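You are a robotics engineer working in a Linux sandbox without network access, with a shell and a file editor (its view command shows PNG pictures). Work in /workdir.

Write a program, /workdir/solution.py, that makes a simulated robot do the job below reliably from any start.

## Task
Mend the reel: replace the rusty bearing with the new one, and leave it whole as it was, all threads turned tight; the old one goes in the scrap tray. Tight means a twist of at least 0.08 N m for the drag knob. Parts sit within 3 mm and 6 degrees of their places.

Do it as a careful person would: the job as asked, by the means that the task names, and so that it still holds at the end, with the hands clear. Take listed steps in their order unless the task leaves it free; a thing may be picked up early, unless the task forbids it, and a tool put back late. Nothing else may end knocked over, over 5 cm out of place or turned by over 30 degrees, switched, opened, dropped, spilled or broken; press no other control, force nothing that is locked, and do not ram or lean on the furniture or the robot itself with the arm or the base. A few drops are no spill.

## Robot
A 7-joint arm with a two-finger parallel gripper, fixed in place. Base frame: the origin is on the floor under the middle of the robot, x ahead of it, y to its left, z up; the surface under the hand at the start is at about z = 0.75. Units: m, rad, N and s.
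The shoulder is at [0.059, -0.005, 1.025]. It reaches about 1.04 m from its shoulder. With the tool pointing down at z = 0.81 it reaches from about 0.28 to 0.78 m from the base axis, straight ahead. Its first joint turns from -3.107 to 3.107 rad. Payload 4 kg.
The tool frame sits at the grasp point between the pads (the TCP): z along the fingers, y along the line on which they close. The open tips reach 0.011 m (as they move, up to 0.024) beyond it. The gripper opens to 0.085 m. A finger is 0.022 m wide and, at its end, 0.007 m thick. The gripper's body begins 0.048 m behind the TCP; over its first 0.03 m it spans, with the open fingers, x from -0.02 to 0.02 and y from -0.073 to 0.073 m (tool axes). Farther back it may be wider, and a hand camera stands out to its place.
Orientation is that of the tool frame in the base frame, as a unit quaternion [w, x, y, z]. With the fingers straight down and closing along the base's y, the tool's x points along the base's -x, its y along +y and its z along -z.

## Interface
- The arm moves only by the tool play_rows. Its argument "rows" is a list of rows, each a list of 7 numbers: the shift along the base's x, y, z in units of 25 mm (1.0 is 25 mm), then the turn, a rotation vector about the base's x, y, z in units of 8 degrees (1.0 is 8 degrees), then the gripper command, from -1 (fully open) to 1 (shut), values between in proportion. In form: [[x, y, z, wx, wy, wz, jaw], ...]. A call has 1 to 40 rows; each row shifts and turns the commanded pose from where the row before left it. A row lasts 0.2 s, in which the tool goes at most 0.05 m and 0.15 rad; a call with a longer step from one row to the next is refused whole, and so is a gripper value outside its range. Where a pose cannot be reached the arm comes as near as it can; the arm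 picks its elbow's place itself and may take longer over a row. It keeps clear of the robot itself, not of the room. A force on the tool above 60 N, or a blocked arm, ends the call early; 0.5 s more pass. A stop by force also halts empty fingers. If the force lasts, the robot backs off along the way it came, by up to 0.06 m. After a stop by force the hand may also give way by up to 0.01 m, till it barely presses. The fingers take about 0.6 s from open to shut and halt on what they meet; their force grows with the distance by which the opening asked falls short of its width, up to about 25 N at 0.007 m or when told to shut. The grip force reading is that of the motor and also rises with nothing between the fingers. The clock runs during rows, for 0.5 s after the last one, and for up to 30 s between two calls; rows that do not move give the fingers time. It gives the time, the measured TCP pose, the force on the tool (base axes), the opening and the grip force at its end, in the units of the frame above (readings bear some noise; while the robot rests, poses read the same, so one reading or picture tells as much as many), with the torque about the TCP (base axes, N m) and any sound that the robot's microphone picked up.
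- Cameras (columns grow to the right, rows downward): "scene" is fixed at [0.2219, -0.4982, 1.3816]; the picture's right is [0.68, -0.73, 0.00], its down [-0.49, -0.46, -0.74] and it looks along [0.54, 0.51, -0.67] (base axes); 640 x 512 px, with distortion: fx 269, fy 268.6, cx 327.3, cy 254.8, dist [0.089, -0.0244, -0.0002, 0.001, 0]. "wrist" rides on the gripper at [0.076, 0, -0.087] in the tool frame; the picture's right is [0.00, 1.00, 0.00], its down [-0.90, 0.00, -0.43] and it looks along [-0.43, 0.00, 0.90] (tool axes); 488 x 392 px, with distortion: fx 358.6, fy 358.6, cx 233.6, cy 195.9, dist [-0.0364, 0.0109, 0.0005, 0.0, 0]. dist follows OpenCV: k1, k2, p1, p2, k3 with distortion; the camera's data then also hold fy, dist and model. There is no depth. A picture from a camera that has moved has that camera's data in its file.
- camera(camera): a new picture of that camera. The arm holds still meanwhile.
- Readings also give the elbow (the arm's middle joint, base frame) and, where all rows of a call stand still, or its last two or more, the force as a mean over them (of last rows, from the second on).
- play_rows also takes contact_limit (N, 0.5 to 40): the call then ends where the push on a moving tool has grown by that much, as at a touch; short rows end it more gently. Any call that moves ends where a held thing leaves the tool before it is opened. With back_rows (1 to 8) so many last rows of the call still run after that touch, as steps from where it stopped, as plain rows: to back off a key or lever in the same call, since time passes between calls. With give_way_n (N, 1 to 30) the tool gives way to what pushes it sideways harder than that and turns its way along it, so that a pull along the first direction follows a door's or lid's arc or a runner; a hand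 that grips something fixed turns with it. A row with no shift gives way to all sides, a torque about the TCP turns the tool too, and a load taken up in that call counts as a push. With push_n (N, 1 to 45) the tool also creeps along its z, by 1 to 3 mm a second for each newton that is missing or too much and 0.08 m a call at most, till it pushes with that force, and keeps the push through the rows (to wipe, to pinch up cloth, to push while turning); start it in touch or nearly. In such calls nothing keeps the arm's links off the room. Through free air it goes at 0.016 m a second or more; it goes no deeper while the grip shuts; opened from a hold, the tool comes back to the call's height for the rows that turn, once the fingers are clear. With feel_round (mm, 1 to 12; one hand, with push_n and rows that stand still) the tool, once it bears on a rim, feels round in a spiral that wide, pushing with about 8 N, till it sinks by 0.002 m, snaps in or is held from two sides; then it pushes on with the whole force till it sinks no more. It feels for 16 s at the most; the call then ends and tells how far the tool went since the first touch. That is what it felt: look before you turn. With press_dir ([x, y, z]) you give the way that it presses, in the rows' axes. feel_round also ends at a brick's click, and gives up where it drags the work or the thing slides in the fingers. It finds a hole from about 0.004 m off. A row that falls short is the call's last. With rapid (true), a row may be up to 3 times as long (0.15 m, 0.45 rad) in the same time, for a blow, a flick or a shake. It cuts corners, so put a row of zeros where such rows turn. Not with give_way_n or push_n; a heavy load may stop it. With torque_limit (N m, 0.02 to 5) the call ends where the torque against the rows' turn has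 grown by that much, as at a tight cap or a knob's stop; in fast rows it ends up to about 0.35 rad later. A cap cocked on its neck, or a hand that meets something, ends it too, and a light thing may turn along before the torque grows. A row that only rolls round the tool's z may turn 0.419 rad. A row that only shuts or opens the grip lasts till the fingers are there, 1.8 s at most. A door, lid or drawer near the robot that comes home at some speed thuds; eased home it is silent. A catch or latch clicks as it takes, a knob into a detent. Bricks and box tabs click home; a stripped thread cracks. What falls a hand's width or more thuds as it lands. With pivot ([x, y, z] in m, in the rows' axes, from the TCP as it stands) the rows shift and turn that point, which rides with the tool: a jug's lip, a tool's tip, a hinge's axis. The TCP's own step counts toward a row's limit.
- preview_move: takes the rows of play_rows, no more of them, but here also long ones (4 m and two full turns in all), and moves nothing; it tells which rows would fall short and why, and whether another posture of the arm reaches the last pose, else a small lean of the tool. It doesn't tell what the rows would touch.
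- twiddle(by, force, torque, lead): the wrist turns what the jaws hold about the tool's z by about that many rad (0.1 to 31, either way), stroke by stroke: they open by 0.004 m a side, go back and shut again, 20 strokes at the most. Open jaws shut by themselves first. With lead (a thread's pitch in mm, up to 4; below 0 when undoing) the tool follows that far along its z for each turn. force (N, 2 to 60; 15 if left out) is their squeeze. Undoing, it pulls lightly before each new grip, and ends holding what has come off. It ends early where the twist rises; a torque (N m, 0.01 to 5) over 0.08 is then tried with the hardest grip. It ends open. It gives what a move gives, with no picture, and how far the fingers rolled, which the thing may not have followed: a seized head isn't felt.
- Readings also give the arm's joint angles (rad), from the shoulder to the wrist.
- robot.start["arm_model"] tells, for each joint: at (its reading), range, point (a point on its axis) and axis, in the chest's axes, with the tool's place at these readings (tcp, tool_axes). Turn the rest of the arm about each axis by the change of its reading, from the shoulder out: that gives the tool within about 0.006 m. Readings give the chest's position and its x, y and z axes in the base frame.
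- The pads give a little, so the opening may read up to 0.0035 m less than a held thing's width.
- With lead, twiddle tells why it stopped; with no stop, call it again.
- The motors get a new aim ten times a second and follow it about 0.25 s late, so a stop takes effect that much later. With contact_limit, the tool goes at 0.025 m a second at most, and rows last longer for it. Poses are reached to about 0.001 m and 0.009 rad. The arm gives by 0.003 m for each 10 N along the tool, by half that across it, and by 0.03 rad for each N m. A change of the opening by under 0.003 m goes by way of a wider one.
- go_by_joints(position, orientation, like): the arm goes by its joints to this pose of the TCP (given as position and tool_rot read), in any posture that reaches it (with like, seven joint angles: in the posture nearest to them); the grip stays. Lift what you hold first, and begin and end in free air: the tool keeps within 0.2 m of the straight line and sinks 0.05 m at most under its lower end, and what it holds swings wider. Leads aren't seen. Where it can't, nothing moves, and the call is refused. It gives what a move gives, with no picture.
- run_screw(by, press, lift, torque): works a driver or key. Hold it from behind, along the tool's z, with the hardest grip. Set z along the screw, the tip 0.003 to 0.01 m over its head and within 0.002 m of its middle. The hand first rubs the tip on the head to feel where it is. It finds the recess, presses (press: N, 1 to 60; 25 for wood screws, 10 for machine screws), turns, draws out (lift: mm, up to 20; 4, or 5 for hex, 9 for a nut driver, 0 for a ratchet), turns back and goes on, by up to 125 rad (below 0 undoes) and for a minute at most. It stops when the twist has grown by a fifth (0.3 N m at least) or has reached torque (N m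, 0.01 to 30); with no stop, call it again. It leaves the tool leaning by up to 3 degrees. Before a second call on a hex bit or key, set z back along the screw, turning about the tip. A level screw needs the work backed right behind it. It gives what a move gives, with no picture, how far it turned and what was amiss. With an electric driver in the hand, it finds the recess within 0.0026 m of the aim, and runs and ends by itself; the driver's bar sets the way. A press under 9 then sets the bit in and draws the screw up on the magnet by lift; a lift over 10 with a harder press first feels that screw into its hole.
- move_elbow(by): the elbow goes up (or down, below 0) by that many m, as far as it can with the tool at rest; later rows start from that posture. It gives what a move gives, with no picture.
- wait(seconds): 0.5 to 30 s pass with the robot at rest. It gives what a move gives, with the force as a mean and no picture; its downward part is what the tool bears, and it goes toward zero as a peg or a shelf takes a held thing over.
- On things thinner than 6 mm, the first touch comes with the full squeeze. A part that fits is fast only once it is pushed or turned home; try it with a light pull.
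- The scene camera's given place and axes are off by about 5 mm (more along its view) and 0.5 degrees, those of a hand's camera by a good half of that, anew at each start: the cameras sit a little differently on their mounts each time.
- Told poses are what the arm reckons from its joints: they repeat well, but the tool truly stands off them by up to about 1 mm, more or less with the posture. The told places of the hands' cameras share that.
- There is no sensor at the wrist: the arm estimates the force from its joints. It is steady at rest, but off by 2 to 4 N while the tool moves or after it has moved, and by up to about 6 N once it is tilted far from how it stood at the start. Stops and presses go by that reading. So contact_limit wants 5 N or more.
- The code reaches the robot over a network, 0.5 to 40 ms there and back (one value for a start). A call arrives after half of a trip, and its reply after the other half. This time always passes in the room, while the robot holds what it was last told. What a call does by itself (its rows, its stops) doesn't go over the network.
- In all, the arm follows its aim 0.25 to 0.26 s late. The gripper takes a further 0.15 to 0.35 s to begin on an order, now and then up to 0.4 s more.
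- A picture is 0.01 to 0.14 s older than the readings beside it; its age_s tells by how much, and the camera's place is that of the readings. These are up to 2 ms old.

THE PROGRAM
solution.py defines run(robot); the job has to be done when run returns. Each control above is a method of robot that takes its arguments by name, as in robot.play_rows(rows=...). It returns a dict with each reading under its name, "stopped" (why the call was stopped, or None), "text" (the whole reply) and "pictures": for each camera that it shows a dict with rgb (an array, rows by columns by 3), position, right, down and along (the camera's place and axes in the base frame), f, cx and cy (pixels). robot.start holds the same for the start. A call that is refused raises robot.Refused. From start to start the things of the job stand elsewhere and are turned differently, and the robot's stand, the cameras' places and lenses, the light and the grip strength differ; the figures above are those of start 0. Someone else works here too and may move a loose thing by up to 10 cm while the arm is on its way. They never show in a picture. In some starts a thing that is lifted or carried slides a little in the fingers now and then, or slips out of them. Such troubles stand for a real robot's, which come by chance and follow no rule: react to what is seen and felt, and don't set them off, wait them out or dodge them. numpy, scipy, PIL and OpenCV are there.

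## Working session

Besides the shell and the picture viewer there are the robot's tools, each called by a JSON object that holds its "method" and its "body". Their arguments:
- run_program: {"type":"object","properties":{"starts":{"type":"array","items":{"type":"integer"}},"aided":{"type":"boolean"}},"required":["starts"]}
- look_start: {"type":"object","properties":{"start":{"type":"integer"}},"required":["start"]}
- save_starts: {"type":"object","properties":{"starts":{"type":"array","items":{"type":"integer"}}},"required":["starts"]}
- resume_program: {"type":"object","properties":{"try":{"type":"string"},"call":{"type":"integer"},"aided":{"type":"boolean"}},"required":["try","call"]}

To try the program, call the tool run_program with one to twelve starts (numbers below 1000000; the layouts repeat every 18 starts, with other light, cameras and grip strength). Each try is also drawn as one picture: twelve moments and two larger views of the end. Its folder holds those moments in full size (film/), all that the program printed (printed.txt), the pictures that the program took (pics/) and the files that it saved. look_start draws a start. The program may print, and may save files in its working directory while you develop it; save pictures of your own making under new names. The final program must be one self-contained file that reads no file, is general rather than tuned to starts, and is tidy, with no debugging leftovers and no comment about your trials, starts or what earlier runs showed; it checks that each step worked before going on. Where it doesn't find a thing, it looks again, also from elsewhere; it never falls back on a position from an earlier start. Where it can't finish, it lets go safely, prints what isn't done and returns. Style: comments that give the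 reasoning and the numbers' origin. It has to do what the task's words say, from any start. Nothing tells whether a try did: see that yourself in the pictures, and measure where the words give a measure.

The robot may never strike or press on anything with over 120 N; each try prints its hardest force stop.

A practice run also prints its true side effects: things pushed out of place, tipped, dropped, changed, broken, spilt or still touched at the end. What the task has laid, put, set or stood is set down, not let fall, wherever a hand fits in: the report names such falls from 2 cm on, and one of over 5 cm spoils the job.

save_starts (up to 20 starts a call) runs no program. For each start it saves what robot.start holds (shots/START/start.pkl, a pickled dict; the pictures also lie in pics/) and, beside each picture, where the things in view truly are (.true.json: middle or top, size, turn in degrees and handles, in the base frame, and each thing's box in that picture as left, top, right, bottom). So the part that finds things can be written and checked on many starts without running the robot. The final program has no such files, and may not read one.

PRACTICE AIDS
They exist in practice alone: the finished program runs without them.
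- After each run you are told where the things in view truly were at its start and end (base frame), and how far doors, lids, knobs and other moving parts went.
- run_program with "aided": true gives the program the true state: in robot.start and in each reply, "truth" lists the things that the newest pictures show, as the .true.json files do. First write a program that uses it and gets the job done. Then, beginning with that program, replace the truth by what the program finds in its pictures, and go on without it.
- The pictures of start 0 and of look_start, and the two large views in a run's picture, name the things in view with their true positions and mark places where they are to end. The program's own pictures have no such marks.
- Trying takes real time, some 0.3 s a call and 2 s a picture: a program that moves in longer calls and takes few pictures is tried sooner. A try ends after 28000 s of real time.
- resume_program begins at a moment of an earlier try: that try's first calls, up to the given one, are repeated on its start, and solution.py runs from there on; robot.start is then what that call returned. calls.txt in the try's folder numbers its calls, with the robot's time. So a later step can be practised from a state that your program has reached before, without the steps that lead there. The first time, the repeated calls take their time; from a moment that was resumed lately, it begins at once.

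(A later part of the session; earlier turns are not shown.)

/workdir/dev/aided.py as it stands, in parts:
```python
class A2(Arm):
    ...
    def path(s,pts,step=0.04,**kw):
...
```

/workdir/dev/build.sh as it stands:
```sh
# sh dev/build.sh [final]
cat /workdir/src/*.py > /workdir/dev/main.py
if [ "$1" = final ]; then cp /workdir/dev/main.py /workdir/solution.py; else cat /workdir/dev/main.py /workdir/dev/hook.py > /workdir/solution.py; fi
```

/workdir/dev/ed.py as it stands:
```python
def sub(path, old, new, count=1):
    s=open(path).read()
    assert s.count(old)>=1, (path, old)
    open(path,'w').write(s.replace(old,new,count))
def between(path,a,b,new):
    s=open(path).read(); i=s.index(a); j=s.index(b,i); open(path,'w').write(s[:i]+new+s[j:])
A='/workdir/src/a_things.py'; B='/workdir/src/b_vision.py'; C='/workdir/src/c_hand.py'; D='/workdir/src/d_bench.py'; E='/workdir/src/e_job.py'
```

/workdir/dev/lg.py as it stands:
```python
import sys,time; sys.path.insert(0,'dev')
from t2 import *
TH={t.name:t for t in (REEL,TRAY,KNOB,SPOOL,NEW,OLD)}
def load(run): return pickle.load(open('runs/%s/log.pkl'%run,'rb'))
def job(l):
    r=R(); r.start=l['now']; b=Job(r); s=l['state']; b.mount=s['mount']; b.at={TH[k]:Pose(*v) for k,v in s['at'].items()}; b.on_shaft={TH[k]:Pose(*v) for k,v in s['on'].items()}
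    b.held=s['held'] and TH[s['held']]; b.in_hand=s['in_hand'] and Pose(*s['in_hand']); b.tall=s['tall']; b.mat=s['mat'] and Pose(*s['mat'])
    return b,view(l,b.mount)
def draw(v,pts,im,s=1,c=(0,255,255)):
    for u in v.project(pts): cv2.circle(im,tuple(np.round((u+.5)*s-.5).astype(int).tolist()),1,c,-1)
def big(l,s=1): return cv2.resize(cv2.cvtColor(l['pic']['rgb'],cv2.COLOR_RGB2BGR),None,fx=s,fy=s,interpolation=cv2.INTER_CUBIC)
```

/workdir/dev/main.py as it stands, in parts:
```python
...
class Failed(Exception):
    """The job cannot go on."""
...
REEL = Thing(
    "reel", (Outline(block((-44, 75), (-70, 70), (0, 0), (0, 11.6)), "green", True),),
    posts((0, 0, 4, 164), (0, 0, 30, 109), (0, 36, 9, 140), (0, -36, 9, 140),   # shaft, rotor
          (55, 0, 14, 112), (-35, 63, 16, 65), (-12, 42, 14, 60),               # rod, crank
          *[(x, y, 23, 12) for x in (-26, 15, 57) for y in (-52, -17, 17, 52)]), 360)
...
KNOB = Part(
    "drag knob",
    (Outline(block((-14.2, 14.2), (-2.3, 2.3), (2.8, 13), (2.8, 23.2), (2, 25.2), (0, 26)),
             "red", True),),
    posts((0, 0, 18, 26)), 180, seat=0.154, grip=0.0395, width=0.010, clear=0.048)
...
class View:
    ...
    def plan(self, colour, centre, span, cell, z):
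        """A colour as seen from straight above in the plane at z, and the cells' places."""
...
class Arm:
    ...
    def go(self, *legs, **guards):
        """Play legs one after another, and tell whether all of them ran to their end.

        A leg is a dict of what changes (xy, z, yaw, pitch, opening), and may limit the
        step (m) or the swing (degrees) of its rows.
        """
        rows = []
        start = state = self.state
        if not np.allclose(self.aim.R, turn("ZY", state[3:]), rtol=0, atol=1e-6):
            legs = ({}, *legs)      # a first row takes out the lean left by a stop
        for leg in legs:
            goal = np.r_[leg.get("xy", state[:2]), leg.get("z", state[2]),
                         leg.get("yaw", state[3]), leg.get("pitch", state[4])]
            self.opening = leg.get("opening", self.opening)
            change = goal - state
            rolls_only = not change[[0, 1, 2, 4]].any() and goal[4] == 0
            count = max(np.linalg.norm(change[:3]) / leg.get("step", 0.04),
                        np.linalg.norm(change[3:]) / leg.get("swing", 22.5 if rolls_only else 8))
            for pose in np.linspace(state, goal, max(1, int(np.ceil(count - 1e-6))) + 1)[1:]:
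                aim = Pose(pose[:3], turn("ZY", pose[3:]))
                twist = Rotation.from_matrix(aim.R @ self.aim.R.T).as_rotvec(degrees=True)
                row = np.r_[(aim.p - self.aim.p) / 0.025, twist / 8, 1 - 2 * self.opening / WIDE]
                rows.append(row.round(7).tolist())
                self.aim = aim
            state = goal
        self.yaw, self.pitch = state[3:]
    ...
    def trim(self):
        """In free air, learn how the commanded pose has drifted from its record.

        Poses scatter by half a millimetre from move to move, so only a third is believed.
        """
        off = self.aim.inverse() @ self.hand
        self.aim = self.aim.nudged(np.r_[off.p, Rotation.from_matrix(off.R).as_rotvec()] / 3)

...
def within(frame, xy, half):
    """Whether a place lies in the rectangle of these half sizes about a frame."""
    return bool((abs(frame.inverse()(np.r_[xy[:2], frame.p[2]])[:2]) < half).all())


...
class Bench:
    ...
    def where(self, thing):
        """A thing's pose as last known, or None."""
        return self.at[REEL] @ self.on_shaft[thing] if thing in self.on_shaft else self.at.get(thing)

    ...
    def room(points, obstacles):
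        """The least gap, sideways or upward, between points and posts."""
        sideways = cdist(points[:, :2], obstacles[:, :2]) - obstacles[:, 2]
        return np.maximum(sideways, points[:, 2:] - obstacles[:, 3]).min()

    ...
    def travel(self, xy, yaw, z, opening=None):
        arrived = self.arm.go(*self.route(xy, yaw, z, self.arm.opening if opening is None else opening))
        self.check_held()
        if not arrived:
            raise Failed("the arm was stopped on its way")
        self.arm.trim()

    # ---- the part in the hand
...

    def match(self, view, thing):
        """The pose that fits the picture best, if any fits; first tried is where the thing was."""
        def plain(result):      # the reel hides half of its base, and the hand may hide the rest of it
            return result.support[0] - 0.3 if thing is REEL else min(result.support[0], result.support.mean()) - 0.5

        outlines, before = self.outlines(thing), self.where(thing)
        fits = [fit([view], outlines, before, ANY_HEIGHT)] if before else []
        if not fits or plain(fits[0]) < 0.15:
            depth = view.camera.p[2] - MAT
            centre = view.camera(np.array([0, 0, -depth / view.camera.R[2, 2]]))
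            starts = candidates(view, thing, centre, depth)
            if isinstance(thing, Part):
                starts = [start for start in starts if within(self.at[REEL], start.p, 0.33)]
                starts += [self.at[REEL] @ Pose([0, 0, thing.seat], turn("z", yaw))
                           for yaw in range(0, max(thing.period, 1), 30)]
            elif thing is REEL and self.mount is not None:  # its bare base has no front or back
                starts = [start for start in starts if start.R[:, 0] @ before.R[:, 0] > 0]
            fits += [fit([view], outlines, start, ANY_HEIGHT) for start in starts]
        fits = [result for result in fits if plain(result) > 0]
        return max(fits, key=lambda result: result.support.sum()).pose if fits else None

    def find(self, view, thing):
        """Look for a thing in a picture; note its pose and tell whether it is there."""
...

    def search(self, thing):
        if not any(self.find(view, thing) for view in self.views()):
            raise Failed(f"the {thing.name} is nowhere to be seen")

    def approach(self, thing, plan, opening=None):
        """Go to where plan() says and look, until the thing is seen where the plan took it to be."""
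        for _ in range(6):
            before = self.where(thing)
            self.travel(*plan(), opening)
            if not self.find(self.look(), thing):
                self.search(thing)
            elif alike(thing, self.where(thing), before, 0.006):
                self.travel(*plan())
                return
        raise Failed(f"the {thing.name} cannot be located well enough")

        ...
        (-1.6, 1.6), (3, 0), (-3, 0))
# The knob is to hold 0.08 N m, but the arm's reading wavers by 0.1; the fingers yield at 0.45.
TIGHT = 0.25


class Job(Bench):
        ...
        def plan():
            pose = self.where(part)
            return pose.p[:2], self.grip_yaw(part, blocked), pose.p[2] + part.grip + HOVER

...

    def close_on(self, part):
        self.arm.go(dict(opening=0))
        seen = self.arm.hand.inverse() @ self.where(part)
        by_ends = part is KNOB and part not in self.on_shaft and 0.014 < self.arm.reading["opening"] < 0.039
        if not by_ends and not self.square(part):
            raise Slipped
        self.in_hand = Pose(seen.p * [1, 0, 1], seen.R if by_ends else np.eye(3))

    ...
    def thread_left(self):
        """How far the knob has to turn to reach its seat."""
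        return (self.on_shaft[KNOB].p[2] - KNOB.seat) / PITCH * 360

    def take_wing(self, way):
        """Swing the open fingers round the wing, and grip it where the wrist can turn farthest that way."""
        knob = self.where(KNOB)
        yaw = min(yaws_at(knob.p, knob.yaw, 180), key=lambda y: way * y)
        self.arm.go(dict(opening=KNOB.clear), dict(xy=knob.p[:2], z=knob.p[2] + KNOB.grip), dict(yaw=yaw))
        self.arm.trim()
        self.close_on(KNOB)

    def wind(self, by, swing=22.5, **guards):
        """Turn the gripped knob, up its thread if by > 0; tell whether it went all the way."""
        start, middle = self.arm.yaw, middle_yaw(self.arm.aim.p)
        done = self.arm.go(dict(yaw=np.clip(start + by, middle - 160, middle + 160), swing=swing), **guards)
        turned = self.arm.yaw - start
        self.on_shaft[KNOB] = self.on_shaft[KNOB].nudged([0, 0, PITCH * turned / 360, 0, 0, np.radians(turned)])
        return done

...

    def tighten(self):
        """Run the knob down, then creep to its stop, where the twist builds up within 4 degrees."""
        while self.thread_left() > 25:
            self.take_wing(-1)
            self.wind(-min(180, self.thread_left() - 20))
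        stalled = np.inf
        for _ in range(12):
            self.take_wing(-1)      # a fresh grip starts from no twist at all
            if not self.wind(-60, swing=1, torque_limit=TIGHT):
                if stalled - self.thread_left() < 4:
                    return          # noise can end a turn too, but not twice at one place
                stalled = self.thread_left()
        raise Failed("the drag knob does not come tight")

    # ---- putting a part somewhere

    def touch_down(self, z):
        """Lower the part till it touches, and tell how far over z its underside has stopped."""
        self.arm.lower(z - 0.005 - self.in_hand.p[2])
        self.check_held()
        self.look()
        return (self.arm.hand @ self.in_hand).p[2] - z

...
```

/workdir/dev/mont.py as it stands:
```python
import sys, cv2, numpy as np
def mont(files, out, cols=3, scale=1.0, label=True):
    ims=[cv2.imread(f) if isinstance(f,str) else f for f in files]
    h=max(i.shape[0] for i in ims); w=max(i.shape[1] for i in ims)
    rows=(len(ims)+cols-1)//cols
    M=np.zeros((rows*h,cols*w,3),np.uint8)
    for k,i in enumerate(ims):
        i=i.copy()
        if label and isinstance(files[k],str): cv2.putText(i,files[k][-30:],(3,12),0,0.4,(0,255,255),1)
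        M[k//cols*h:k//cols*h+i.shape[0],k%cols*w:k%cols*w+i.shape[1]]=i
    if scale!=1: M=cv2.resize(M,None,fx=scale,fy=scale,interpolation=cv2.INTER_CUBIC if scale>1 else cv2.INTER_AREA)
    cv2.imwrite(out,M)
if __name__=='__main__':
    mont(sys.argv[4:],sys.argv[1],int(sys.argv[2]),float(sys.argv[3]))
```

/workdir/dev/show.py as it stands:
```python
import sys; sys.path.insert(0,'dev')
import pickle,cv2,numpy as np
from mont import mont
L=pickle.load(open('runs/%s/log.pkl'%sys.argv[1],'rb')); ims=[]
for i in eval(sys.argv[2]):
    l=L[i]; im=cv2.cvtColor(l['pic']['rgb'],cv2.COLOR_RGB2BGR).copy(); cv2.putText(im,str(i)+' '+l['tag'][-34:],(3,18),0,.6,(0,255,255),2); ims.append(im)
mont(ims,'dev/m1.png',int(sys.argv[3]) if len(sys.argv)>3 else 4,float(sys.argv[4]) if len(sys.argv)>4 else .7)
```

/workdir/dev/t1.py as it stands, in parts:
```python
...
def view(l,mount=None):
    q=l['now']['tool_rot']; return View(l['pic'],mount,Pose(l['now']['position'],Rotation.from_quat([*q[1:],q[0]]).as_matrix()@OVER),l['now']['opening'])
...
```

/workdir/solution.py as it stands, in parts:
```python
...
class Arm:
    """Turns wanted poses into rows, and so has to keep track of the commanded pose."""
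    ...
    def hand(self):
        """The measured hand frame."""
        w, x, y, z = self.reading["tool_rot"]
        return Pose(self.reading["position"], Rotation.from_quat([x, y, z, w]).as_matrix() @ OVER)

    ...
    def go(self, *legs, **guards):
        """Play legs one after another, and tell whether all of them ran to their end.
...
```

```bash
cd /workdir && python3 dev/show.py 018_start100 "[29,30,31]" 3 1
```

```text
(no output)
```

View /workdir/dev/m1.png

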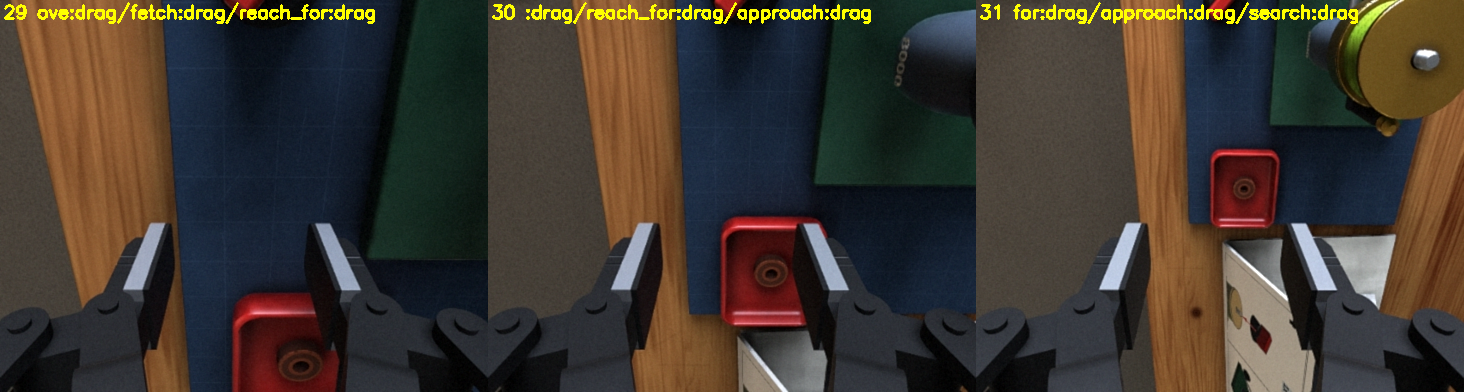

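```bash
cd /workdir && sed -n 176,182p runs/018_start107/calls.txt | cut -c1-150; cat src/*.py > solution.py; cat >> solution.py <<'E'

def run(robot):
    a=Arm(robot); a.opening=.048
    def say(t): r=a.reading; print(t,'yaw %.1f'%a.hand.yaw,'o',r['opening'],'ff',r['finger_force'],'Tz',r['wrist_torque'][2])
    for o in (.007,):
        a.go(dict(opening=o)); say('closed')
        for i in range(16):
            a.go(dict(yaw=a.yaw-2)); say(i)
    a.go(dict(opening=.048)); a.go(dict(yaw=a.yaw+22)); a.go(dict(opening=.008)); say('closed')
    for i in range(9):
        a.go(dict(yaw=a.yaw-2.5)); say(i)
    a.go(dict(opening=.048),dict(z=a.aim.p[2]+.05))
E
```

```text
176 393.0 s play_rows
177 395.9 s play_rows
178 400.0 s play_rows
179 401.5 s play_rows
180 405.9 s play_rows
181 407.4 s play_rows
182 408.7 s play_rows
```

{"method": "resume_program", "body": {"try": "runs/018_start107", "call": 178, "aided": true}}

```text
start 107: the program ran to its end; ended at 427 s after 30 calls; force stops 0; side effects: none; picture: runs/019_start107/film.png
truly, at the start (base frame, m): new bearing middle [0.66, -0.185, 0.771], turned -90.0 degrees; reel spool middle [0.625, -0.32, 0.89], turned -90.0 degrees; drag knob middle [0.625, -0.32, 0.927], turned -90.0 degrees; scrap tray top [0.56, -0.455, 0.764], turned -90.0 degrees
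truly, at the end (base frame, m): reel spool middle [0.625, -0.32, 0.89], turned -90.0 degrees; drag knob middle [0.625, -0.319, 0.927], turned 90.0 degrees; rusty bearing middle [0.559, -0.453, 0.767], turned -90.0 degrees; scrap tray top [0.559, -0.455, 0.764], turned -90.0 degrees; fishing reel middle [0.639, -0.316, 0.842], turned -90.0 degrees; reel work board middle [0.615, -0.32, 0.761], turned -90.0 degrees; scrap tray middle [0.559, -0.455, 0.768], turned -90.0 degrees; scale hook middle [0.781, -0.333, 0.757], turned to -0.1 degrees (shut -100.0, open 100.0); scale ring middle [0.807, -0.334, 0.764], turned to 15.1 degrees (shut -100.0, open 100.0); load stem middle [0.818, -0.334, 0.764], slid to -0.0 (shut -0.001, open 0.006); battery lid catch middle [0.836, -0.349, 0.778], turned to -0.0 degrees (shut 0.0, open 30.0); battery lid middle [0.85, -0.335, 0.778], turned to -0.0 degrees (shut 0.0, open 120.0); fish scale middle [0.905, -0.335, 0.764], turned -91.0 degrees; shad lure middle [0.884, -0.119, 0.757], turned -99.0 degrees; small link pack middle [0.917, -0.185, 0.754], turned -77.0 degrees; link pack lid middle [0.953, -0.18, 0.76], turned to -0.0 degrees (shut 0.0, open 170.0)
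truly, parts that move: battery lid turns from 0 (shut) to 120 (open) degrees: -0 at the start, -0 to -0 on the way, -0 at the end; link pack lid turns from 0 (shut) to 170 (open) degrees: -0 at the start, -0 to -0 on the way, -0 at the end; scale hook turns from -100 (shut) to 100 (open) degrees: -0.1 at the start, -0.1 to -0.1 on the way, -0.1 at the end; scale ring turns from -100 (shut) to 100 (open) degrees: 15.1 at the start, 15.1 to 15.1 on the way, 15.1 at the end; load stem slides from -1 (shut) to 6 (open) mm: -0 at the start, -0 to -0 on the way, -0 at the end; battery lid catch turns from 0 (shut) to 30 (open) degrees: -0 at the start, -0 to -0 on the way, -0 at the end
closed yaw -69.8 o 0.01 ff 20.2 Tz -0.02
0 yaw -72.0 o 0.01 ff 20.4 Tz 0.05
1 yaw -73.7 o 0.01 ff 19.7 Tz 0.03
2 yaw -75.9 o 0.01 ff 20.3 Tz 0.08
3 yaw -78.0 o 0.01 ff 20.3 Tz 0.08
4 yaw -79.9 o 0.01 ff 20.2 Tz 0.17
5 yaw -81.8 o 0.01 ff 20.0 Tz 0.01
6 yaw -83.8 o 0.01 ff 21.1 Tz 0.09
7 yaw -85.9 o 0.01 ff 20.2 Tz 0.18
8 yaw -87.7 o 0.01 ff 20.3 Tz 0.19
9 yaw -89.6 o 0.01 ff 20.2 Tz 0.15
10 yaw -91.1 o 0.0104 ff 21.0 Tz 0.4
11 yaw -93.2 o 0.0112 ff 15.3 Tz 0.4
12 yaw -95.2 o 0.012 ff 17.8 Tz 0.47
13 yaw -97.2 o 0.0128 ff 20.1 Tz 0.53
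14 yaw -98.7 o 0.0136 ff 22.6 Tz 0.73
15 yaw -100.7 o 0.0144 ff 25.4 Tz 0.78
closed yaw -80.2 o 0.01 ff 17.4 Tz -0.11
0 yaw -82.3 o 0.01 ff 17.3 Tz 0.07
1 yaw -84.9 o 0.01 ff 16.6 Tz 0.07
2 yaw -87.2 o 0.01 ff 17.0 Tz 0.18
3 yaw -89.7 o 0.01 ff 16.8 Tz 0.11
4 yaw -91.6 o 0.0108 ff 18.5 Tz 0.47
5 yaw -94.6 o 0.0116 ff 12.5 Tz 0.32
6 yaw -96.9 o 0.0128 ff 18.4 Tz 0.56
7 yaw -98.9 o 0.0136 ff 20.7 Tz 0.52
8 yaw -101.1 o 0.0144 ff 23.8 Tz 0.64
```

```bash
cd /workdir
cat > /tmp/e.py <<'E'
import sys; sys.path.insert(0,'dev')
from ed import *
between(E,'    def tighten','    # ---- putting','''    def tighten(self):
        """Run the knob down, then creep on till its wing pries the fingers apart.

        The arm's torque reading wavers by more than the 0.08 N m that are wanted. But a
        light grip only yields to 0.3 N m or more, by 0.4 mm for each degree: a sure sign.
        """
        while self.thread_left() > 25:
            self.take_wing(-1)
            self.wind(-min(180, self.thread_left() - 20), torque_limit=0.45)
        while self.thread_left() > -360:
            self.take_wing(-1, KNOB.width - 0.003)
            for _ in range(40):
                before = self.arm.reading["opening"]
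                if not self.wind(-3):
                    raise Failed("the arm was stopped while turning the drag knob")
                if self.arm.reading["opening"] - before > 0.0007 or self.arm.reading["wrist_torque"][2] > 0.6:
                    return
        raise Failed("the drag knob does not come tight")

''')
sub(E,'''# The knob is to hold 0.08 N m, but the arm's reading wavers by 0.1; the fingers yield at 0.45.
TIGHT = 0.25
''','')
sub(E,'''    def close_on(self, part):
        self.arm.go(dict(opening=0))''','''    def close_on(self, part, opening=0):
        self.arm.go(dict(opening=opening))''')
sub(E,'def take_wing(self, way):','def take_wing(self, way, opening=0):')
sub(E,'''        self.arm.trim()
        self.close_on(KNOB)''','''        self.arm.trim()
        self.close_on(KNOB, opening)''')
sub(E,'def wind(self, by, swing=22.5, **guards):','def wind(self, by, **guards):')
sub(E,', middle + 160), swing=swing), **guards)',', middle + 160)), **guards)')
sub(C,'''A leg is a dict of what changes (xy, z, yaw, pitch, opening), and may limit the
        step (m) or the swing (degrees) of its rows.''','''A leg is a dict of what changes (xy, z, yaw, pitch, opening), and may limit the
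        step of its rows.''')
sub(C,'leg.get("swing", 22.5 if rolls_only else 8))','(22.5 if rolls_only else 8))')
sub(D,'''                starts = [start for start in starts if within(self.at[REEL], start.p, 0.33)]
''','''                starts = [start for start in starts
                          if within(self.at[REEL], start.p, 0.33) and not self.screened(view, start.p)]
''')
sub(D,'''    def match(self, view, thing):''','''    def screened(self, view, point):
        """Whether the leaflet stands in this line of sight; it bears pictures of the parts."""
        return len(self.tall) and self.room(np.linspace(view.camera.p, point, 50), self.tall) < 0.005

    def match(self, view, thing):''')
between(D,'    def search(self, thing):','        for _ in range(6):','''    def search(self, thing, views=None):
        if not any(self.find(view, thing) for view in views or self.views()):
            raise Failed(f"the {thing.name} is nowhere to be seen")

    def approach(self, thing, plan, opening=None):
        """Go to where plan() says and look, until the thing is seen where the plan took it to be."""
        views = self.views()    # each search goes on from the last, past whatever misled that one
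''')
sub(D,'''                self.search(thing)
            elif alike''','''                self.search(thing, views)
            elif alike''')
E
python3 /tmp/e.py && sh dev/build.sh && python3 - <<'E'
import sys; sys.path.insert(0,'dev')
from lg import *
L=load('018_start100'); b,v=job(L[31]); print(b.find(v,KNOB), b.where(KNOB).p)
E
```

```text
False [ 0.52993444 -0.37910728  0.75999981]
```

{"method": "run_program", "body": {"starts": [100,112,113,114,115,116,117,118,119,120,121,122], "aided": true}}

```text
start 100: the program ran to its end; ended at 547 s after 301 calls; force stops 0; side effects: none; picture: runs/020_start100/film.png
truly, at the start (base frame, m): new bearing middle [0.66, -0.185, 0.771], turned -90.0 degrees; reel spool middle [0.625, -0.32, 0.89], turned -90.0 degrees; drag knob middle [0.625, -0.32, 0.927], turned -90.0 degrees; scrap tray top [0.56, -0.455, 0.764], turned -90.0 degrees
truly, at the end (base frame, m): reel spool middle [0.622, -0.32, 0.89], turned -90.0 degrees; drag knob middle [0.541, -0.229, 0.773], turned 0.0 degrees; rusty bearing middle [0.558, -0.453, 0.767], turned -92.0 degrees; scrap tray top [0.56, -0.455, 0.764], turned -90.0 degrees; fishing reel middle [0.636, -0.317, 0.842], turned -93.0 degrees; reel work board middle [0.615, -0.32, 0.761], turned -90.0 degrees; scrap tray middle [0.56, -0.455, 0.768], turned -90.0 degrees; scale hook middle [0.781, -0.333, 0.757], turned to -0.1 degrees (shut -100.0, open 100.0)
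truly, parts that move: scale hook turns from -100 (shut) to 100 (open) degrees: -0.1 at the start, -0.1 to -0.1 on the way, -0.1 at the end; battery lid turns from 0 (shut) to 120 (open) degrees: -0 at the start, -0 to -0 on the way, -0 at the end; scale power button slides from 0 (shut) to 2 (open) mm: -0 at the start, -0 to -0 on the way, -0 at the end; scale zero button slides from 0 (shut) to 2 (open) mm: -0 at the start, -0 to -0 on the way, -0 at the end; scale unit button slides from 0 (shut) to 2 (open) mm: -0 at the start, -0 to -0 on the way, -0 at the end; scale ring turns from -100 (shut) to 100 (open) degrees: 15.1 at the start, 15.1 to 15.1 on the way, 15.1 at the end; load stem slides from -1 (shut) to 6 (open) mm: -0 at the start, -0 to -0 on the way, -0 at the end; battery lid catch turns from 0 (shut) to 30 (open) degrees: -0 at the start, -0 to -0 on the way, -0 at the end
179 318.2 TRUE MOVE drag knob [0.531, -0.359, 0.773] [0.55, -0.322, 0.773] 175.0 0
293 527.0 RAISED Failed the drag knob does not go on the shaft move:drag/refit
Stopped, because the drag knob does not go on the shaft. Not done: screw the drag knob tight.
301 547.2 end, cpu 18

start 112: the program ran to its end; ended at 425 s after 201 calls; force stops 0; side effects: none; picture: runs/020_start112/film.png
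truly, at the start (base frame, m): new bearing middle [0.56, -0.235, 0.771], turned -90.0 degrees; reel spool middle [0.525, -0.37, 0.89], turned -90.0 degrees; drag knob middle [0.525, -0.37, 0.927], turned -90.0 degrees; scrap tray top [0.46, -0.505, 0.764], turned -90.0 degrees; fishing reel middle [0.539, -0.367, 0.842], turned -90.0 degrees; reel work board middle [0.515, -0.37, 0.761], turned -90.0 degrees
truly, at the end (base frame, m): reel spool middle [0.525, -0.37, 0.89], turned -91.0 degrees; drag knob middle [0.526, -0.371, 0.927], turned -90.0 degrees; rusty bearing middle [0.46, -0.505, 0.767], turned -90.0 degrees; scrap tray top [0.46, -0.505, 0.764], turned -90.0 degrees; fishing reel middle [0.54, -0.367, 0.842], turned -90.0 degrees; reel work board middle [0.515, -0.371, 0.761], turned -90.0 degrees; scrap tray middle [0.46, -0.505, 0.768], turned -90.0 degrees; scale hook middle [0.681, -0.383, 0.757], turned to -0.1 degrees (shut -100.0, open 100.0); battery lid middle [0.75, -0.385, 0.778], turned to -0.0 degrees (shut 0.0, open 120.0)
truly, parts that move: scale hook turns from -100 (shut) to 100 (open) degrees: -0.1 at the start, -0.1 to -0.1 on the way, -0.1 at the end; battery lid turns from 0 (shut) to 120 (open) degrees: -0 at the start, -0 to -0 on the way, -0 at the end; scale power button slides from 0 (shut) to 2 (open) mm: -0 at the start, -0 to -0 on the way, -0 at the end; scale zero button slides from 0 (shut) to 2 (open) mm: -0 at the start, -0 to -0 on the way, -0 at the end; scale unit button slides from 0 (shut) to 2 (open) mm: -0 at the start, -0 to -0 on the way, -0 at the end; scale ring turns from -100 (shut) to 100 (open) degrees: 15.1 at the start, 15.1 to 15.1 on the way, 15.1 at the end; load stem slides from -1 (shut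) to 6 (open) mm: -0 at the start, -0 to -0 on the way, -0 at the end; battery lid catch turns from 0 (shut) to 30 (open) degrees: -0 at the start, -0 to -0 on the way, -0 at the end
 80 174.7 EVENT move:spool/fetch:spool 524.8 -371.6 948.3 ['stopped in row 11: the held thing left the tool; the commanded pose is now the measured one']
 80 174.7 RAISED Slipped  move:spool/fetch:spool
The reel is mended, and the rusty bearing lies in the tray.
201 424.5 end, cpu 11

start 113: the program ran to its end; ended at 421 s after 191 calls; force stops 0; side effects: none; picture: runs/020_start113/film.png
truly, at the start (base frame, m): new bearing middle [0.66, -0.235, 0.771], turned -90.0 degrees; reel spool middle [0.625, -0.37, 0.89], turned -90.0 degrees; drag knob middle [0.625, -0.37, 0.927], turned -90.0 degrees; scrap tray top [0.56, -0.505, 0.764], turned -90.0 degrees
truly, at the end (base frame, m): reel spool middle [0.625, -0.37, 0.89], turned -90.0 degrees; drag knob middle [0.625, -0.371, 0.927], turned 90.0 degrees; rusty bearing middle [0.56, -0.505, 0.767], turned -90.0 degrees; scrap tray top [0.56, -0.505, 0.764], turned -90.0 degrees; fishing reel middle [0.639, -0.367, 0.842], turned -90.0 degrees; reel work board middle [0.615, -0.37, 0.761], turned -90.0 degrees; scrap tray middle [0.56, -0.505, 0.768], turned -90.0 degrees; scale hook middle [0.781, -0.383, 0.757], turned to -0.1 degrees (shut -100.0, open 100.0)
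truly, parts that move: scale hook turns from -100 (shut) to 100 (open) degrees: -0.1 at the start, -0.1 to -0.1 on the way, -0.1 at the end; battery lid turns from 0 (shut) to 120 (open) degrees: -0 at the start, -0 to -0 on the way, -0 at the end; scale zero button slides from 0 (shut) to 2 (open) mm: -0 at the start, -0 to -0 on the way, -0 at the end; scale power button slides from 0 (shut) to 2 (open) mm: -0 at the start, -0 to -0 on the way, -0 at the end; scale unit button slides from 0 (shut) to 2 (open) mm: -0 at the start, -0 to -0 on the way, -0 at the end; scale ring turns from -100 (shut) to 100 (open) degrees: 15.1 at the start, 15.1 to 15.1 on the way, 15.1 at the end; load stem slides from -1 (shut) to 6 (open) mm: -0 at the start, -0 to -0 on the way, -0 at the end; battery lid catch turns from 0 (shut) to 30 (open) degrees: -0 at the start, -0 to -0 on the way, -0 at the end
The reel is mended, and the rusty bearing lies in the tray.
191 420.7 end, cpu 10

start 114: the program ran to its end; ended at 411 s after 187 calls; force stops 0; side effects: none; picture: runs/020_start114/film.png
truly, at the start (base frame, m): new bearing middle [0.61, -0.285, 0.771], turned -90.0 degrees; reel spool middle [0.575, -0.42, 0.89], turned -90.0 degrees; drag knob middle [0.575, -0.42, 0.927], turned -90.0 degrees; scrap tray top [0.51, -0.555, 0.764], turned -90.0 degrees
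truly, at the end (base frame, m): reel spool middle [0.575, -0.421, 0.89], turned -90.0 degrees; drag knob middle [0.575, -0.42, 0.927], turned -90.0 degrees; rusty bearing middle [0.511, -0.554, 0.767], turned -90.0 degrees; scrap tray top [0.51, -0.555, 0.764], turned -90.0 degrees; fishing reel middle [0.589, -0.417, 0.842], turned -90.0 degrees; reel work board middle [0.565, -0.42, 0.761], turned -90.0 degrees; scrap tray middle [0.51, -0.555, 0.768], turned -90.0 degrees; scale hook middle [0.731, -0.433, 0.757], turned to -0.1 degrees (shut -100.0, open 100.0); battery lid middle [0.8, -0.434, 0.778], turned to -0.0 degrees (shut 0.0, open 120.0)
truly, parts that move: scale hook turns from -100 (shut) to 100 (open) degrees: -0.1 at the start, -0.1 to -0.1 on the way, -0.1 at the end; battery lid turns from 0 (shut) to 120 (open) degrees: -0 at the start, -0 to -0 on the way, -0 at the end; scale zero button slides from 0 (shut) to 2 (open) mm: -0 at the start, -0 to -0 on the way, -0 at the end; scale power button slides from 0 (shut) to 2 (open) mm: -0 at the start, -0 to -0 on the way, -0 at the end; scale unit button slides from 0 (shut) to 2 (open) mm: -0 at the start, -0 to -0 on the way, -0 at the end; load stem slides from -1 (shut) to 6 (open) mm: -0 at the start, -0 to -0 on the way, -0 at the end; battery lid catch turns from 0 (shut) to 30 (open) degrees: -0 at the start, -0 to -0 on the way, -0 at the end; scale ring turns from -100 (shut) to 100 (open) degrees: 15.1 at the start, 15.1 to 15.1 on the way, 15.1 at the end
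The reel is mended, and the rusty bearing lies in the tray.
187 411.3 end, cpu 10

start 115: the program ran to its end; ended at 415 s after 198 calls; force stops 0; side effects: none; picture: runs/020_start115/film.png
truly, at the start (base frame, m): new bearing middle [0.56, -0.135, 0.771], turned -90.0 degrees; reel spool middle [0.525, -0.27, 0.89], turned -90.0 degrees; drag knob middle [0.525, -0.27, 0.927], turned -90.0 degrees; scrap tray top [0.46, -0.405, 0.764], turned -90.0 degrees
truly, at the end (base frame, m): reel spool middle [0.525, -0.269, 0.89], turned -91.0 degrees; drag knob middle [0.524, -0.269, 0.927], turned 79.0 degrees; rusty bearing middle [0.459, -0.403, 0.767], turned -90.0 degrees; scrap tray top [0.46, -0.405, 0.764], turned -90.0 degrees; fishing reel middle [0.538, -0.266, 0.842], turned -91.0 degrees; reel work board middle [0.515, -0.27, 0.761], turned -90.0 degrees; scrap tray middle [0.46, -0.405, 0.768], turned -90.0 degrees; scale hook middle [0.681, -0.283, 0.757], turned to -0.1 degrees (shut -100.0, open 100.0)
truly, parts that move: scale hook turns from -100 (shut) to 100 (open) degrees: -0.1 at the start, -0.1 to -0.1 on the way, -0.1 at the end; battery lid turns from 0 (shut) to 120 (open) degrees: -0 at the start, -0 to -0 on the way, -0 at the end; scale power button slides from 0 (shut) to 2 (open) mm: -0 at the start, -0 to -0 on the way, -0 at the end; scale zero button slides from 0 (shut) to 2 (open) mm: -0 at the start, -0 to -0 on the way, -0 at the end; scale unit button slides from 0 (shut) to 2 (open) mm: -0 at the start, -0 to -0 on the way, -0 at the end; scale ring turns from -100 (shut) to 100 (open) degrees: 15.1 at the start, 15.1 to 15.1 on the way, 15.1 at the end; load stem slides from -1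 (shut) to 6 (open) mm: -0 at the start, -0 to -0 on the way, -0 at the end; battery lid catch turns from 0 (shut) to 30 (open) degrees: -0 at the start, -0 to -0 on the way, -0 at the end
126 249.9 feel spool 0.6 0.0 -45.3 true ('-0.4 0.3 -44.3', 0)
The reel is mended, and the rusty bearing lies in the tray.
198 415.5 end, cpu 11

start 116: the program ran to its end; ended at 468 s after 221 calls; force stops 0; side effects: none; picture: runs/020_start116/film.png
truly, at the start (base frame, m): new bearing middle [0.61, -0.235, 0.771], turned -90.0 degrees; reel spool middle [0.575, -0.37, 0.89], turned -90.0 degrees; drag knob middle [0.575, -0.37, 0.927], turned -90.0 degrees; scrap tray top [0.51, -0.505, 0.764], turned -90.0 degrees
truly, at the end (base frame, m): reel spool middle [0.574, -0.37, 0.89], turned -90.0 degrees; drag knob middle [0.574, -0.37, 0.927], turned 89.0 degrees; rusty bearing middle [0.509, -0.504, 0.767], turned -91.0 degrees; scrap tray top [0.509, -0.505, 0.764], turned -90.0 degrees; fishing reel middle [0.588, -0.366, 0.842], turned -90.0 degrees; reel work board middle [0.565, -0.37, 0.761], turned -90.0 degrees; scrap tray middle [0.509, -0.505, 0.768], turned -90.0 degrees; scale hook middle [0.731, -0.383, 0.757], turned to -0.1 degrees (shut -100.0, open 100.0)
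truly, parts that move: scale hook turns from -100 (shut) to 100 (open) degrees: -0.1 at the start, -0.1 to -0.1 on the way, -0.1 at the end; battery lid turns from 0 (shut) to 120 (open) degrees: -0 at the start, -0 to -0 on the way, -0 at the end; scale power button slides from 0 (shut) to 2 (open) mm: -0 at the start, -0 to -0 on the way, -0 at the end; scale zero button slides from 0 (shut) to 2 (open) mm: -0 at the start, -0 to -0 on the way, -0 at the end; scale unit button slides from 0 (shut) to 2 (open) mm: -0 at the start, -0 to -0 on the way, -0 at the end; load stem slides from -1 (shut) to 6 (open) mm: -0 at the start, -0 to -0 on the way, -0 at the end; battery lid catch turns from 0 (shut) to 30 (open) degrees: -0 at the start, -0 to -0 on the way, -0 at the end; scale ring turns from -100 (shut) to 100 (open) degrees: 15.1 at the start, 15.1 to 15.1 on the way, 15.1 at the end
 74 164.6 feel drag knob -0.1 0.0 -43.6 true ('0.1 0.4 -42.6', 1)
142 288.2 TRUE MOVE drag knob [0.481, -0.41, 0.773] [0.498, -0.378, 0.773] 177.0 0
155 313.8 RAISED Slipped  move:drag/refit
The reel is mended, and the rusty bearing lies in the tray.
221 468.4 end, cpu 14

start 117: the program ran to its end; ended at 418 s after 193 calls; force stops 0; side effects: none; picture: runs/020_start117/film.png
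truly, at the start (base frame, m): new bearing middle [0.71, -0.135, 0.771], turned -90.0 degrees; reel spool middle [0.675, -0.27, 0.89], turned -90.0 degrees; drag knob middle [0.675, -0.27, 0.927], turned -90.0 degrees; scrap tray top [0.61, -0.405, 0.764], turned -90.0 degrees
truly, at the end (base frame, m): reel spool middle [0.675, -0.269, 0.89], turned -90.0 degrees; drag knob middle [0.674, -0.27, 0.927], turned -90.0 degrees; rusty bearing middle [0.609, -0.404, 0.767], turned -90.0 degrees; scrap tray top [0.609, -0.405, 0.764], turned -90.0 degrees; fishing reel middle [0.688, -0.266, 0.842], turned -90.0 degrees; reel work board middle [0.665, -0.27, 0.761], turned -90.0 degrees; scrap tray middle [0.609, -0.405, 0.768], turned -90.0 degrees; scale hook middle [0.831, -0.283, 0.757], turned to -0.1 degrees (shut -100.0, open 100.0)
truly, parts that move: scale hook turns from -100 (shut) to 100 (open) degrees: -0.1 at the start, -0.1 to -0.1 on the way, -0.1 at the end; battery lid turns from 0 (shut) to 120 (open) degrees: -0 at the start, -0 to -0 on the way, -0 at the end; scale power button slides from 0 (shut) to 2 (open) mm: -0 at the start, -0 to -0 on the way, -0 at the end; scale zero button slides from 0 (shut) to 2 (open) mm: -0 at the start, -0 to -0 on the way, -0 at the end; scale unit button slides from 0 (shut) to 2 (open) mm: -0 at the start, -0 to -0 on the way, -0 at the end; scale ring turns from -100 (shut) to 100 (open) degrees: 15.1 at the start, 15.1 to 15.1 on the way, 15.1 at the end; load stem slides from -1 (shut) to 6 (open) mm: -0 at the start, -0 to -0 on the way, -0 at the end; battery lid catch turns from 0 (shut) to 30 (open) degrees: -0 at the start, -0 to -0 on the way, -0 at the end
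130 260.3 TRUE MOVE drag knob [0.655, -0.118, 0.773] [0.596, -0.12, 0.773] 177.0 0
The reel is mended, and the rusty bearing lies in the tray.
193 417.6 end, cpu 10

start 118: the program ran to its end; ended at 498 s after 264 calls; force stops 0; side effects: reel spool on the floor; picture: runs/020_start118/film.png
truly, at the start (base frame, m): new bearing middle [0.66, -0.185, 0.771], turned -90.0 degrees; reel spool middle [0.625, -0.32, 0.89], turned -90.0 degrees; drag knob middle [0.625, -0.32, 0.927], turned -90.0 degrees; scrap tray top [0.56, -0.455, 0.764], turned -90.0 degrees
truly, at the end (base frame, m): new bearing middle [0.625, -0.321, 0.879], turned -122.0 degrees; drag knob middle [0.604, -0.167, 0.773], turned 178.0 degrees; rusty bearing middle [0.561, -0.455, 0.767], turned -90.0 degrees; scrap tray top [0.56, -0.456, 0.764], turned -90.0 degrees; fishing reel middle [0.639, -0.317, 0.842], turned -90.0 degrees; reel work board middle [0.615, -0.321, 0.761], turned -90.0 degrees; scrap tray middle [0.56, -0.456, 0.768], turned -90.0 degrees; scale hook middle [0.781, -0.333, 0.757], turned to -0.1 degrees (shut -100.0, open 100.0)
truly, parts that move: battery lid turns from 0 (shut) to 120 (open) degrees: -0 at the start, -0 to -0 on the way, -0 at the end; scale hook turns from -100 (shut) to 100 (open) degrees: -0.1 at the start, -0.1 to -0.1 on the way, -0.1 at the end; scale power button slides from 0 (shut) to 2 (open) mm: -0 at the start, -0 to -0 on the way, -0 at the end; scale zero button slides from 0 (shut) to 2 (open) mm: -0 at the start, -0 to -0 on the way, -0 at the end; scale unit button slides from 0 (shut) to 2 (open) mm: -0 at the start, -0 to -0 on the way, -0 at the end; scale ring turns from -100 (shut) to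 100 (open) degrees: 15.1 at the start, 15.1 to 15.1 on the way, 15.1 at the end; load stem slides from -1 (shut) to 6 (open) mm: -0 at the start, -0 to -0 on the way, -0 at the end; battery lid catch turns from 0 (shut) to 30 (open) degrees: -0 at the start, -0 to -0 on the way, -0 at the end
173 303.2 RAISED Failed the spool does not go on the shaft move:spool/refit
Stopped, because the spool does not go on the shaft. Not done: put the spool back; screw the drag knob tight.
262 494.5 RAISED Failed there is no place for the spool withdraw/park
264 497.9 end, cpu 28

start 119: the program ran to its end; ended at 413 s after 187 calls; force stops 0; side effects: none; picture: runs/020_start119/film.png
truly, at the start (base frame, m): new bearing middle [0.71, -0.135, 0.771], turned -90.0 degrees; reel spool middle [0.675, -0.27, 0.89], turned -90.0 degrees; drag knob middle [0.675, -0.27, 0.927], turned -90.0 degrees; scrap tray top [0.635, -0.099, 0.764], turned -166.0 degrees; scrap tray middle [0.635, -0.099, 0.768], turned -166.0 degrees
truly, at the end (base frame, m): reel spool middle [0.674, -0.27, 0.89], turned -90.0 degrees; drag knob middle [0.674, -0.271, 0.927], turned -90.0 degrees; rusty bearing middle [0.633, -0.1, 0.767], turned -77.0 degrees; scrap tray top [0.635, -0.1, 0.764], turned -166.0 degrees; fishing reel middle [0.688, -0.267, 0.842], turned -90.0 degrees; reel work board middle [0.665, -0.271, 0.761], turned -90.0 degrees; scrap tray middle [0.635, -0.1, 0.768], turned -166.0 degrees; scale hook middle [0.831, -0.283, 0.757], turned to -0.1 degrees (shut -100.0, open 100.0)
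truly, parts that move: scale hook turns from -100 (shut) to 100 (open) degrees: -0.1 at the start, -0.1 to -0.1 on the way, -0.1 at the end; battery lid turns from 0 (shut) to 120 (open) degrees: -0 at the start, -0 to -0 on the way, -0 at the end; scale power button slides from 0 (shut) to 2 (open) mm: -0 at the start, -0 to -0 on the way, -0 at the end; scale zero button slides from 0 (shut) to 2 (open) mm: -0 at the start, -0 to -0 on the way, -0 at the end; scale unit button slides from 0 (shut) to 2 (open) mm: -0 at the start, -0 to -0 on the way, -0 at the end; scale ring turns from -100 (shut) to 100 (open) degrees: 15.1 at the start, 15.1 to 15.1 on the way, 15.1 at the end; load stem slides from -1 (shut) to 6 (open) mm: -0 at the start, -0 to -0 on the way, -0 at the end; battery lid catch turns from 0 (shut) to 30 (open) degrees: -0 at the start, -0 to -0 on the way, -0 at the end
The reel is mended, and the rusty bearing lies in the tray.
187 413.1 end, cpu 10

start 120: the program ran to its end; ended at 416 s after 193 calls; force stops 0; side effects: none; picture: runs/020_start120/film.png
truly, at the start (base frame, m): new bearing middle [0.66, -0.235, 0.771], turned -90.0 degrees; reel spool middle [0.625, -0.37, 0.89], turned -90.0 degrees; drag knob middle [0.625, -0.37, 0.927], turned -90.0 degrees; scrap tray top [0.56, -0.505, 0.764], turned -90.0 degrees; fishing reel middle [0.639, -0.367, 0.842], turned -90.0 degrees; scrap tray middle [0.56, -0.505, 0.768], turned -90.0 degrees; reel work board middle [0.615, -0.37, 0.761], turned -90.0 degrees
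truly, at the end (base frame, m): reel spool middle [0.625, -0.37, 0.89], turned -90.0 degrees; drag knob middle [0.625, -0.371, 0.927], turned 90.0 degrees; rusty bearing middle [0.559, -0.504, 0.767], turned -90.0 degrees; scrap tray top [0.56, -0.505, 0.764], turned -90.0 degrees; fishing reel middle [0.639, -0.367, 0.842], turned -90.0 degrees; reel work board middle [0.615, -0.37, 0.761], turned -90.0 degrees; scrap tray middle [0.56, -0.505, 0.768], turned -90.0 degrees; scale hook middle [0.781, -0.383, 0.757], turned to -0.1 degrees (shut -100.0, open 100.0)
truly, parts that move: scale hook turns from -100 (shut) to 100 (open) degrees: -0.1 at the start, -0.1 to -0.1 on the way, -0.1 at the end; battery lid turns from 0 (shut) to 120 (open) degrees: -0 at the start, -0 to -0 on the way, -0 at the end; scale power button slides from 0 (shut) to 2 (open) mm: -0 at the start, -0 to -0 on the way, -0 at the end; scale zero button slides from 0 (shut) to 2 (open) mm: -0 at the start, -0 to -0 on the way, -0 at the end; scale unit button slides from 0 (shut) to 2 (open) mm: -0 at the start, -0 to -0 on the way, -0 at the end; scale ring turns from -100 (shut) to 100 (open) degrees: 15.1 at the start, 15.1 to 15.1 on the way, 15.1 at the end; load stem slides from -1 (shut) to 6 (open) mm: -0 at the start, -0 to -0 on the way, -0 at the end; battery lid catch turns from 0 (shut) to 30 (open) degrees: -0 at the start, -0 to -0 on the way, -0 at the end
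The reel is mended, and the rusty bearing lies in the tray.
193 415.7 end, cpu 10

start 121: the program ran to its end; ended at 458 s after 196 calls; force stops 0; side effects: none; picture: runs/020_start121/film.png
truly, at the start (base frame, m): new bearing middle [0.66, -0.235, 0.771], turned -90.0 degrees; reel spool middle [0.625, -0.37, 0.89], turned -90.0 degrees; drag knob middle [0.625, -0.37, 0.927], turned -90.0 degrees; scrap tray top [0.56, -0.505, 0.764], turned -90.0 degrees
truly, at the end (base frame, m): reel spool middle [0.626, -0.37, 0.89], turned -90.0 degrees; drag knob middle [0.625, -0.37, 0.927], turned 89.0 degrees; rusty bearing middle [0.559, -0.503, 0.767], turned -90.0 degrees; scrap tray top [0.56, -0.505, 0.764], turned -90.0 degrees; fishing reel middle [0.639, -0.367, 0.842], turned -90.0 degrees; reel work board middle [0.615, -0.37, 0.761], turned -90.0 degrees; scrap tray middle [0.56, -0.505, 0.768], turned -90.0 degrees; scale hook middle [0.781, -0.383, 0.757], turned to -0.1 degrees (shut -100.0, open 100.0)
truly, parts that move: scale hook turns from -100 (shut) to 100 (open) degrees: -0.1 at the start, -0.1 to -0.1 on the way, -0.1 at the end; battery lid turns from 0 (shut) to 120 (open) degrees: -0 at the start, -0 to -0 on the way, -0 at the end; scale power button slides from 0 (shut) to 2 (open) mm: -0 at the start, -0 to -0 on the way, -0 at the end; scale zero button slides from 0 (shut) to 2 (open) mm: -0 at the start, -0 to -0 on the way, -0 at the end; scale unit button slides from 0 (shut) to 2 (open) mm: -0 at the start, -0 to -0 on the way, -0 at the end; load stem slides from -1 (shut) to 6 (open) mm: -0 at the start, -0 to -0 on the way, -0 at the end; battery lid catch turns from 0 (shut) to 30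 (open) degrees: -0 at the start, -0 to -0 on the way, -0 at the end; scale ring turns from -100 (shut) to 100 (open) degrees: 15.1 at the start, 15.1 to 15.1 on the way, 15.1 at the end
The reel is mended, and the rusty bearing lies in the tray.
196 458.1 end, cpu 11

start 122: the program ran to its end; ended at 456 s after 195 calls; force stops 0; side effects: none; picture: runs/020_start122/film.png
truly, at the start (base frame, m): new bearing middle [0.66, -0.185, 0.771], turned -90.0 degrees; reel spool middle [0.625, -0.32, 0.89], turned -90.0 degrees; drag knob middle [0.625, -0.32, 0.927], turned -90.0 degrees; scrap tray top [0.56, -0.455, 0.764], turned -90.0 degrees
truly, at the end (base frame, m): reel spool middle [0.625, -0.32, 0.89], turned -90.0 degrees; drag knob middle [0.625, -0.321, 0.927], turned 90.0 degrees; rusty bearing middle [0.559, -0.454, 0.767], turned -90.0 degrees; scrap tray top [0.559, -0.455, 0.764], turned -90.0 degrees; fishing reel middle [0.639, -0.317, 0.842], turned -90.0 degrees; reel work board middle [0.615, -0.32, 0.761], turned -90.0 degrees; scrap tray middle [0.559, -0.455, 0.768], turned -90.0 degrees; scale hook middle [0.781, -0.333, 0.757], turned to -0.1 degrees (shut -100.0, open 100.0)
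truly, parts that move: scale hook turns from -100 (shut) to 100 (open) degrees: -0.1 at the start, -0.1 to -0.1 on the way, -0.1 at the end; battery lid turns from 0 (shut) to 120 (open) degrees: -0 at the start, -0 to -0 on the way, -0 at the end; scale power button slides from 0 (shut) to 2 (open) mm: -0 at the start, -0 to -0 on the way, -0 at the end; scale zero button slides from 0 (shut) to 2 (open) mm: -0 at the start, -0 to -0 on the way, -0 at the end; scale unit button slides from 0 (shut) to 2 (open) mm: -0 at the start, -0 to -0 on the way, -0 at the end; load stem slides from -1 (shut) to 6 (open) mm: -0 at the start, -0 to -0 on the way, -0 at the end; battery lid catch turns from 0 (shut) to 30 (open) degrees: -0 at the start, -0 to -0 on the way, -0 at the end; scale ring turns from -100 (shut) to 100 (open) degrees: 15.1 at the start, 15.1 to 15.1 on the way, 15.1 at the end
 73 182.2 feel drag knob 0.0 0.0 -44.9 true ('1.0 0.2 -44.3', 0)
The reel is mended, and the rusty bearing lies in the tray.
195 456.1 end, cpu 11
```

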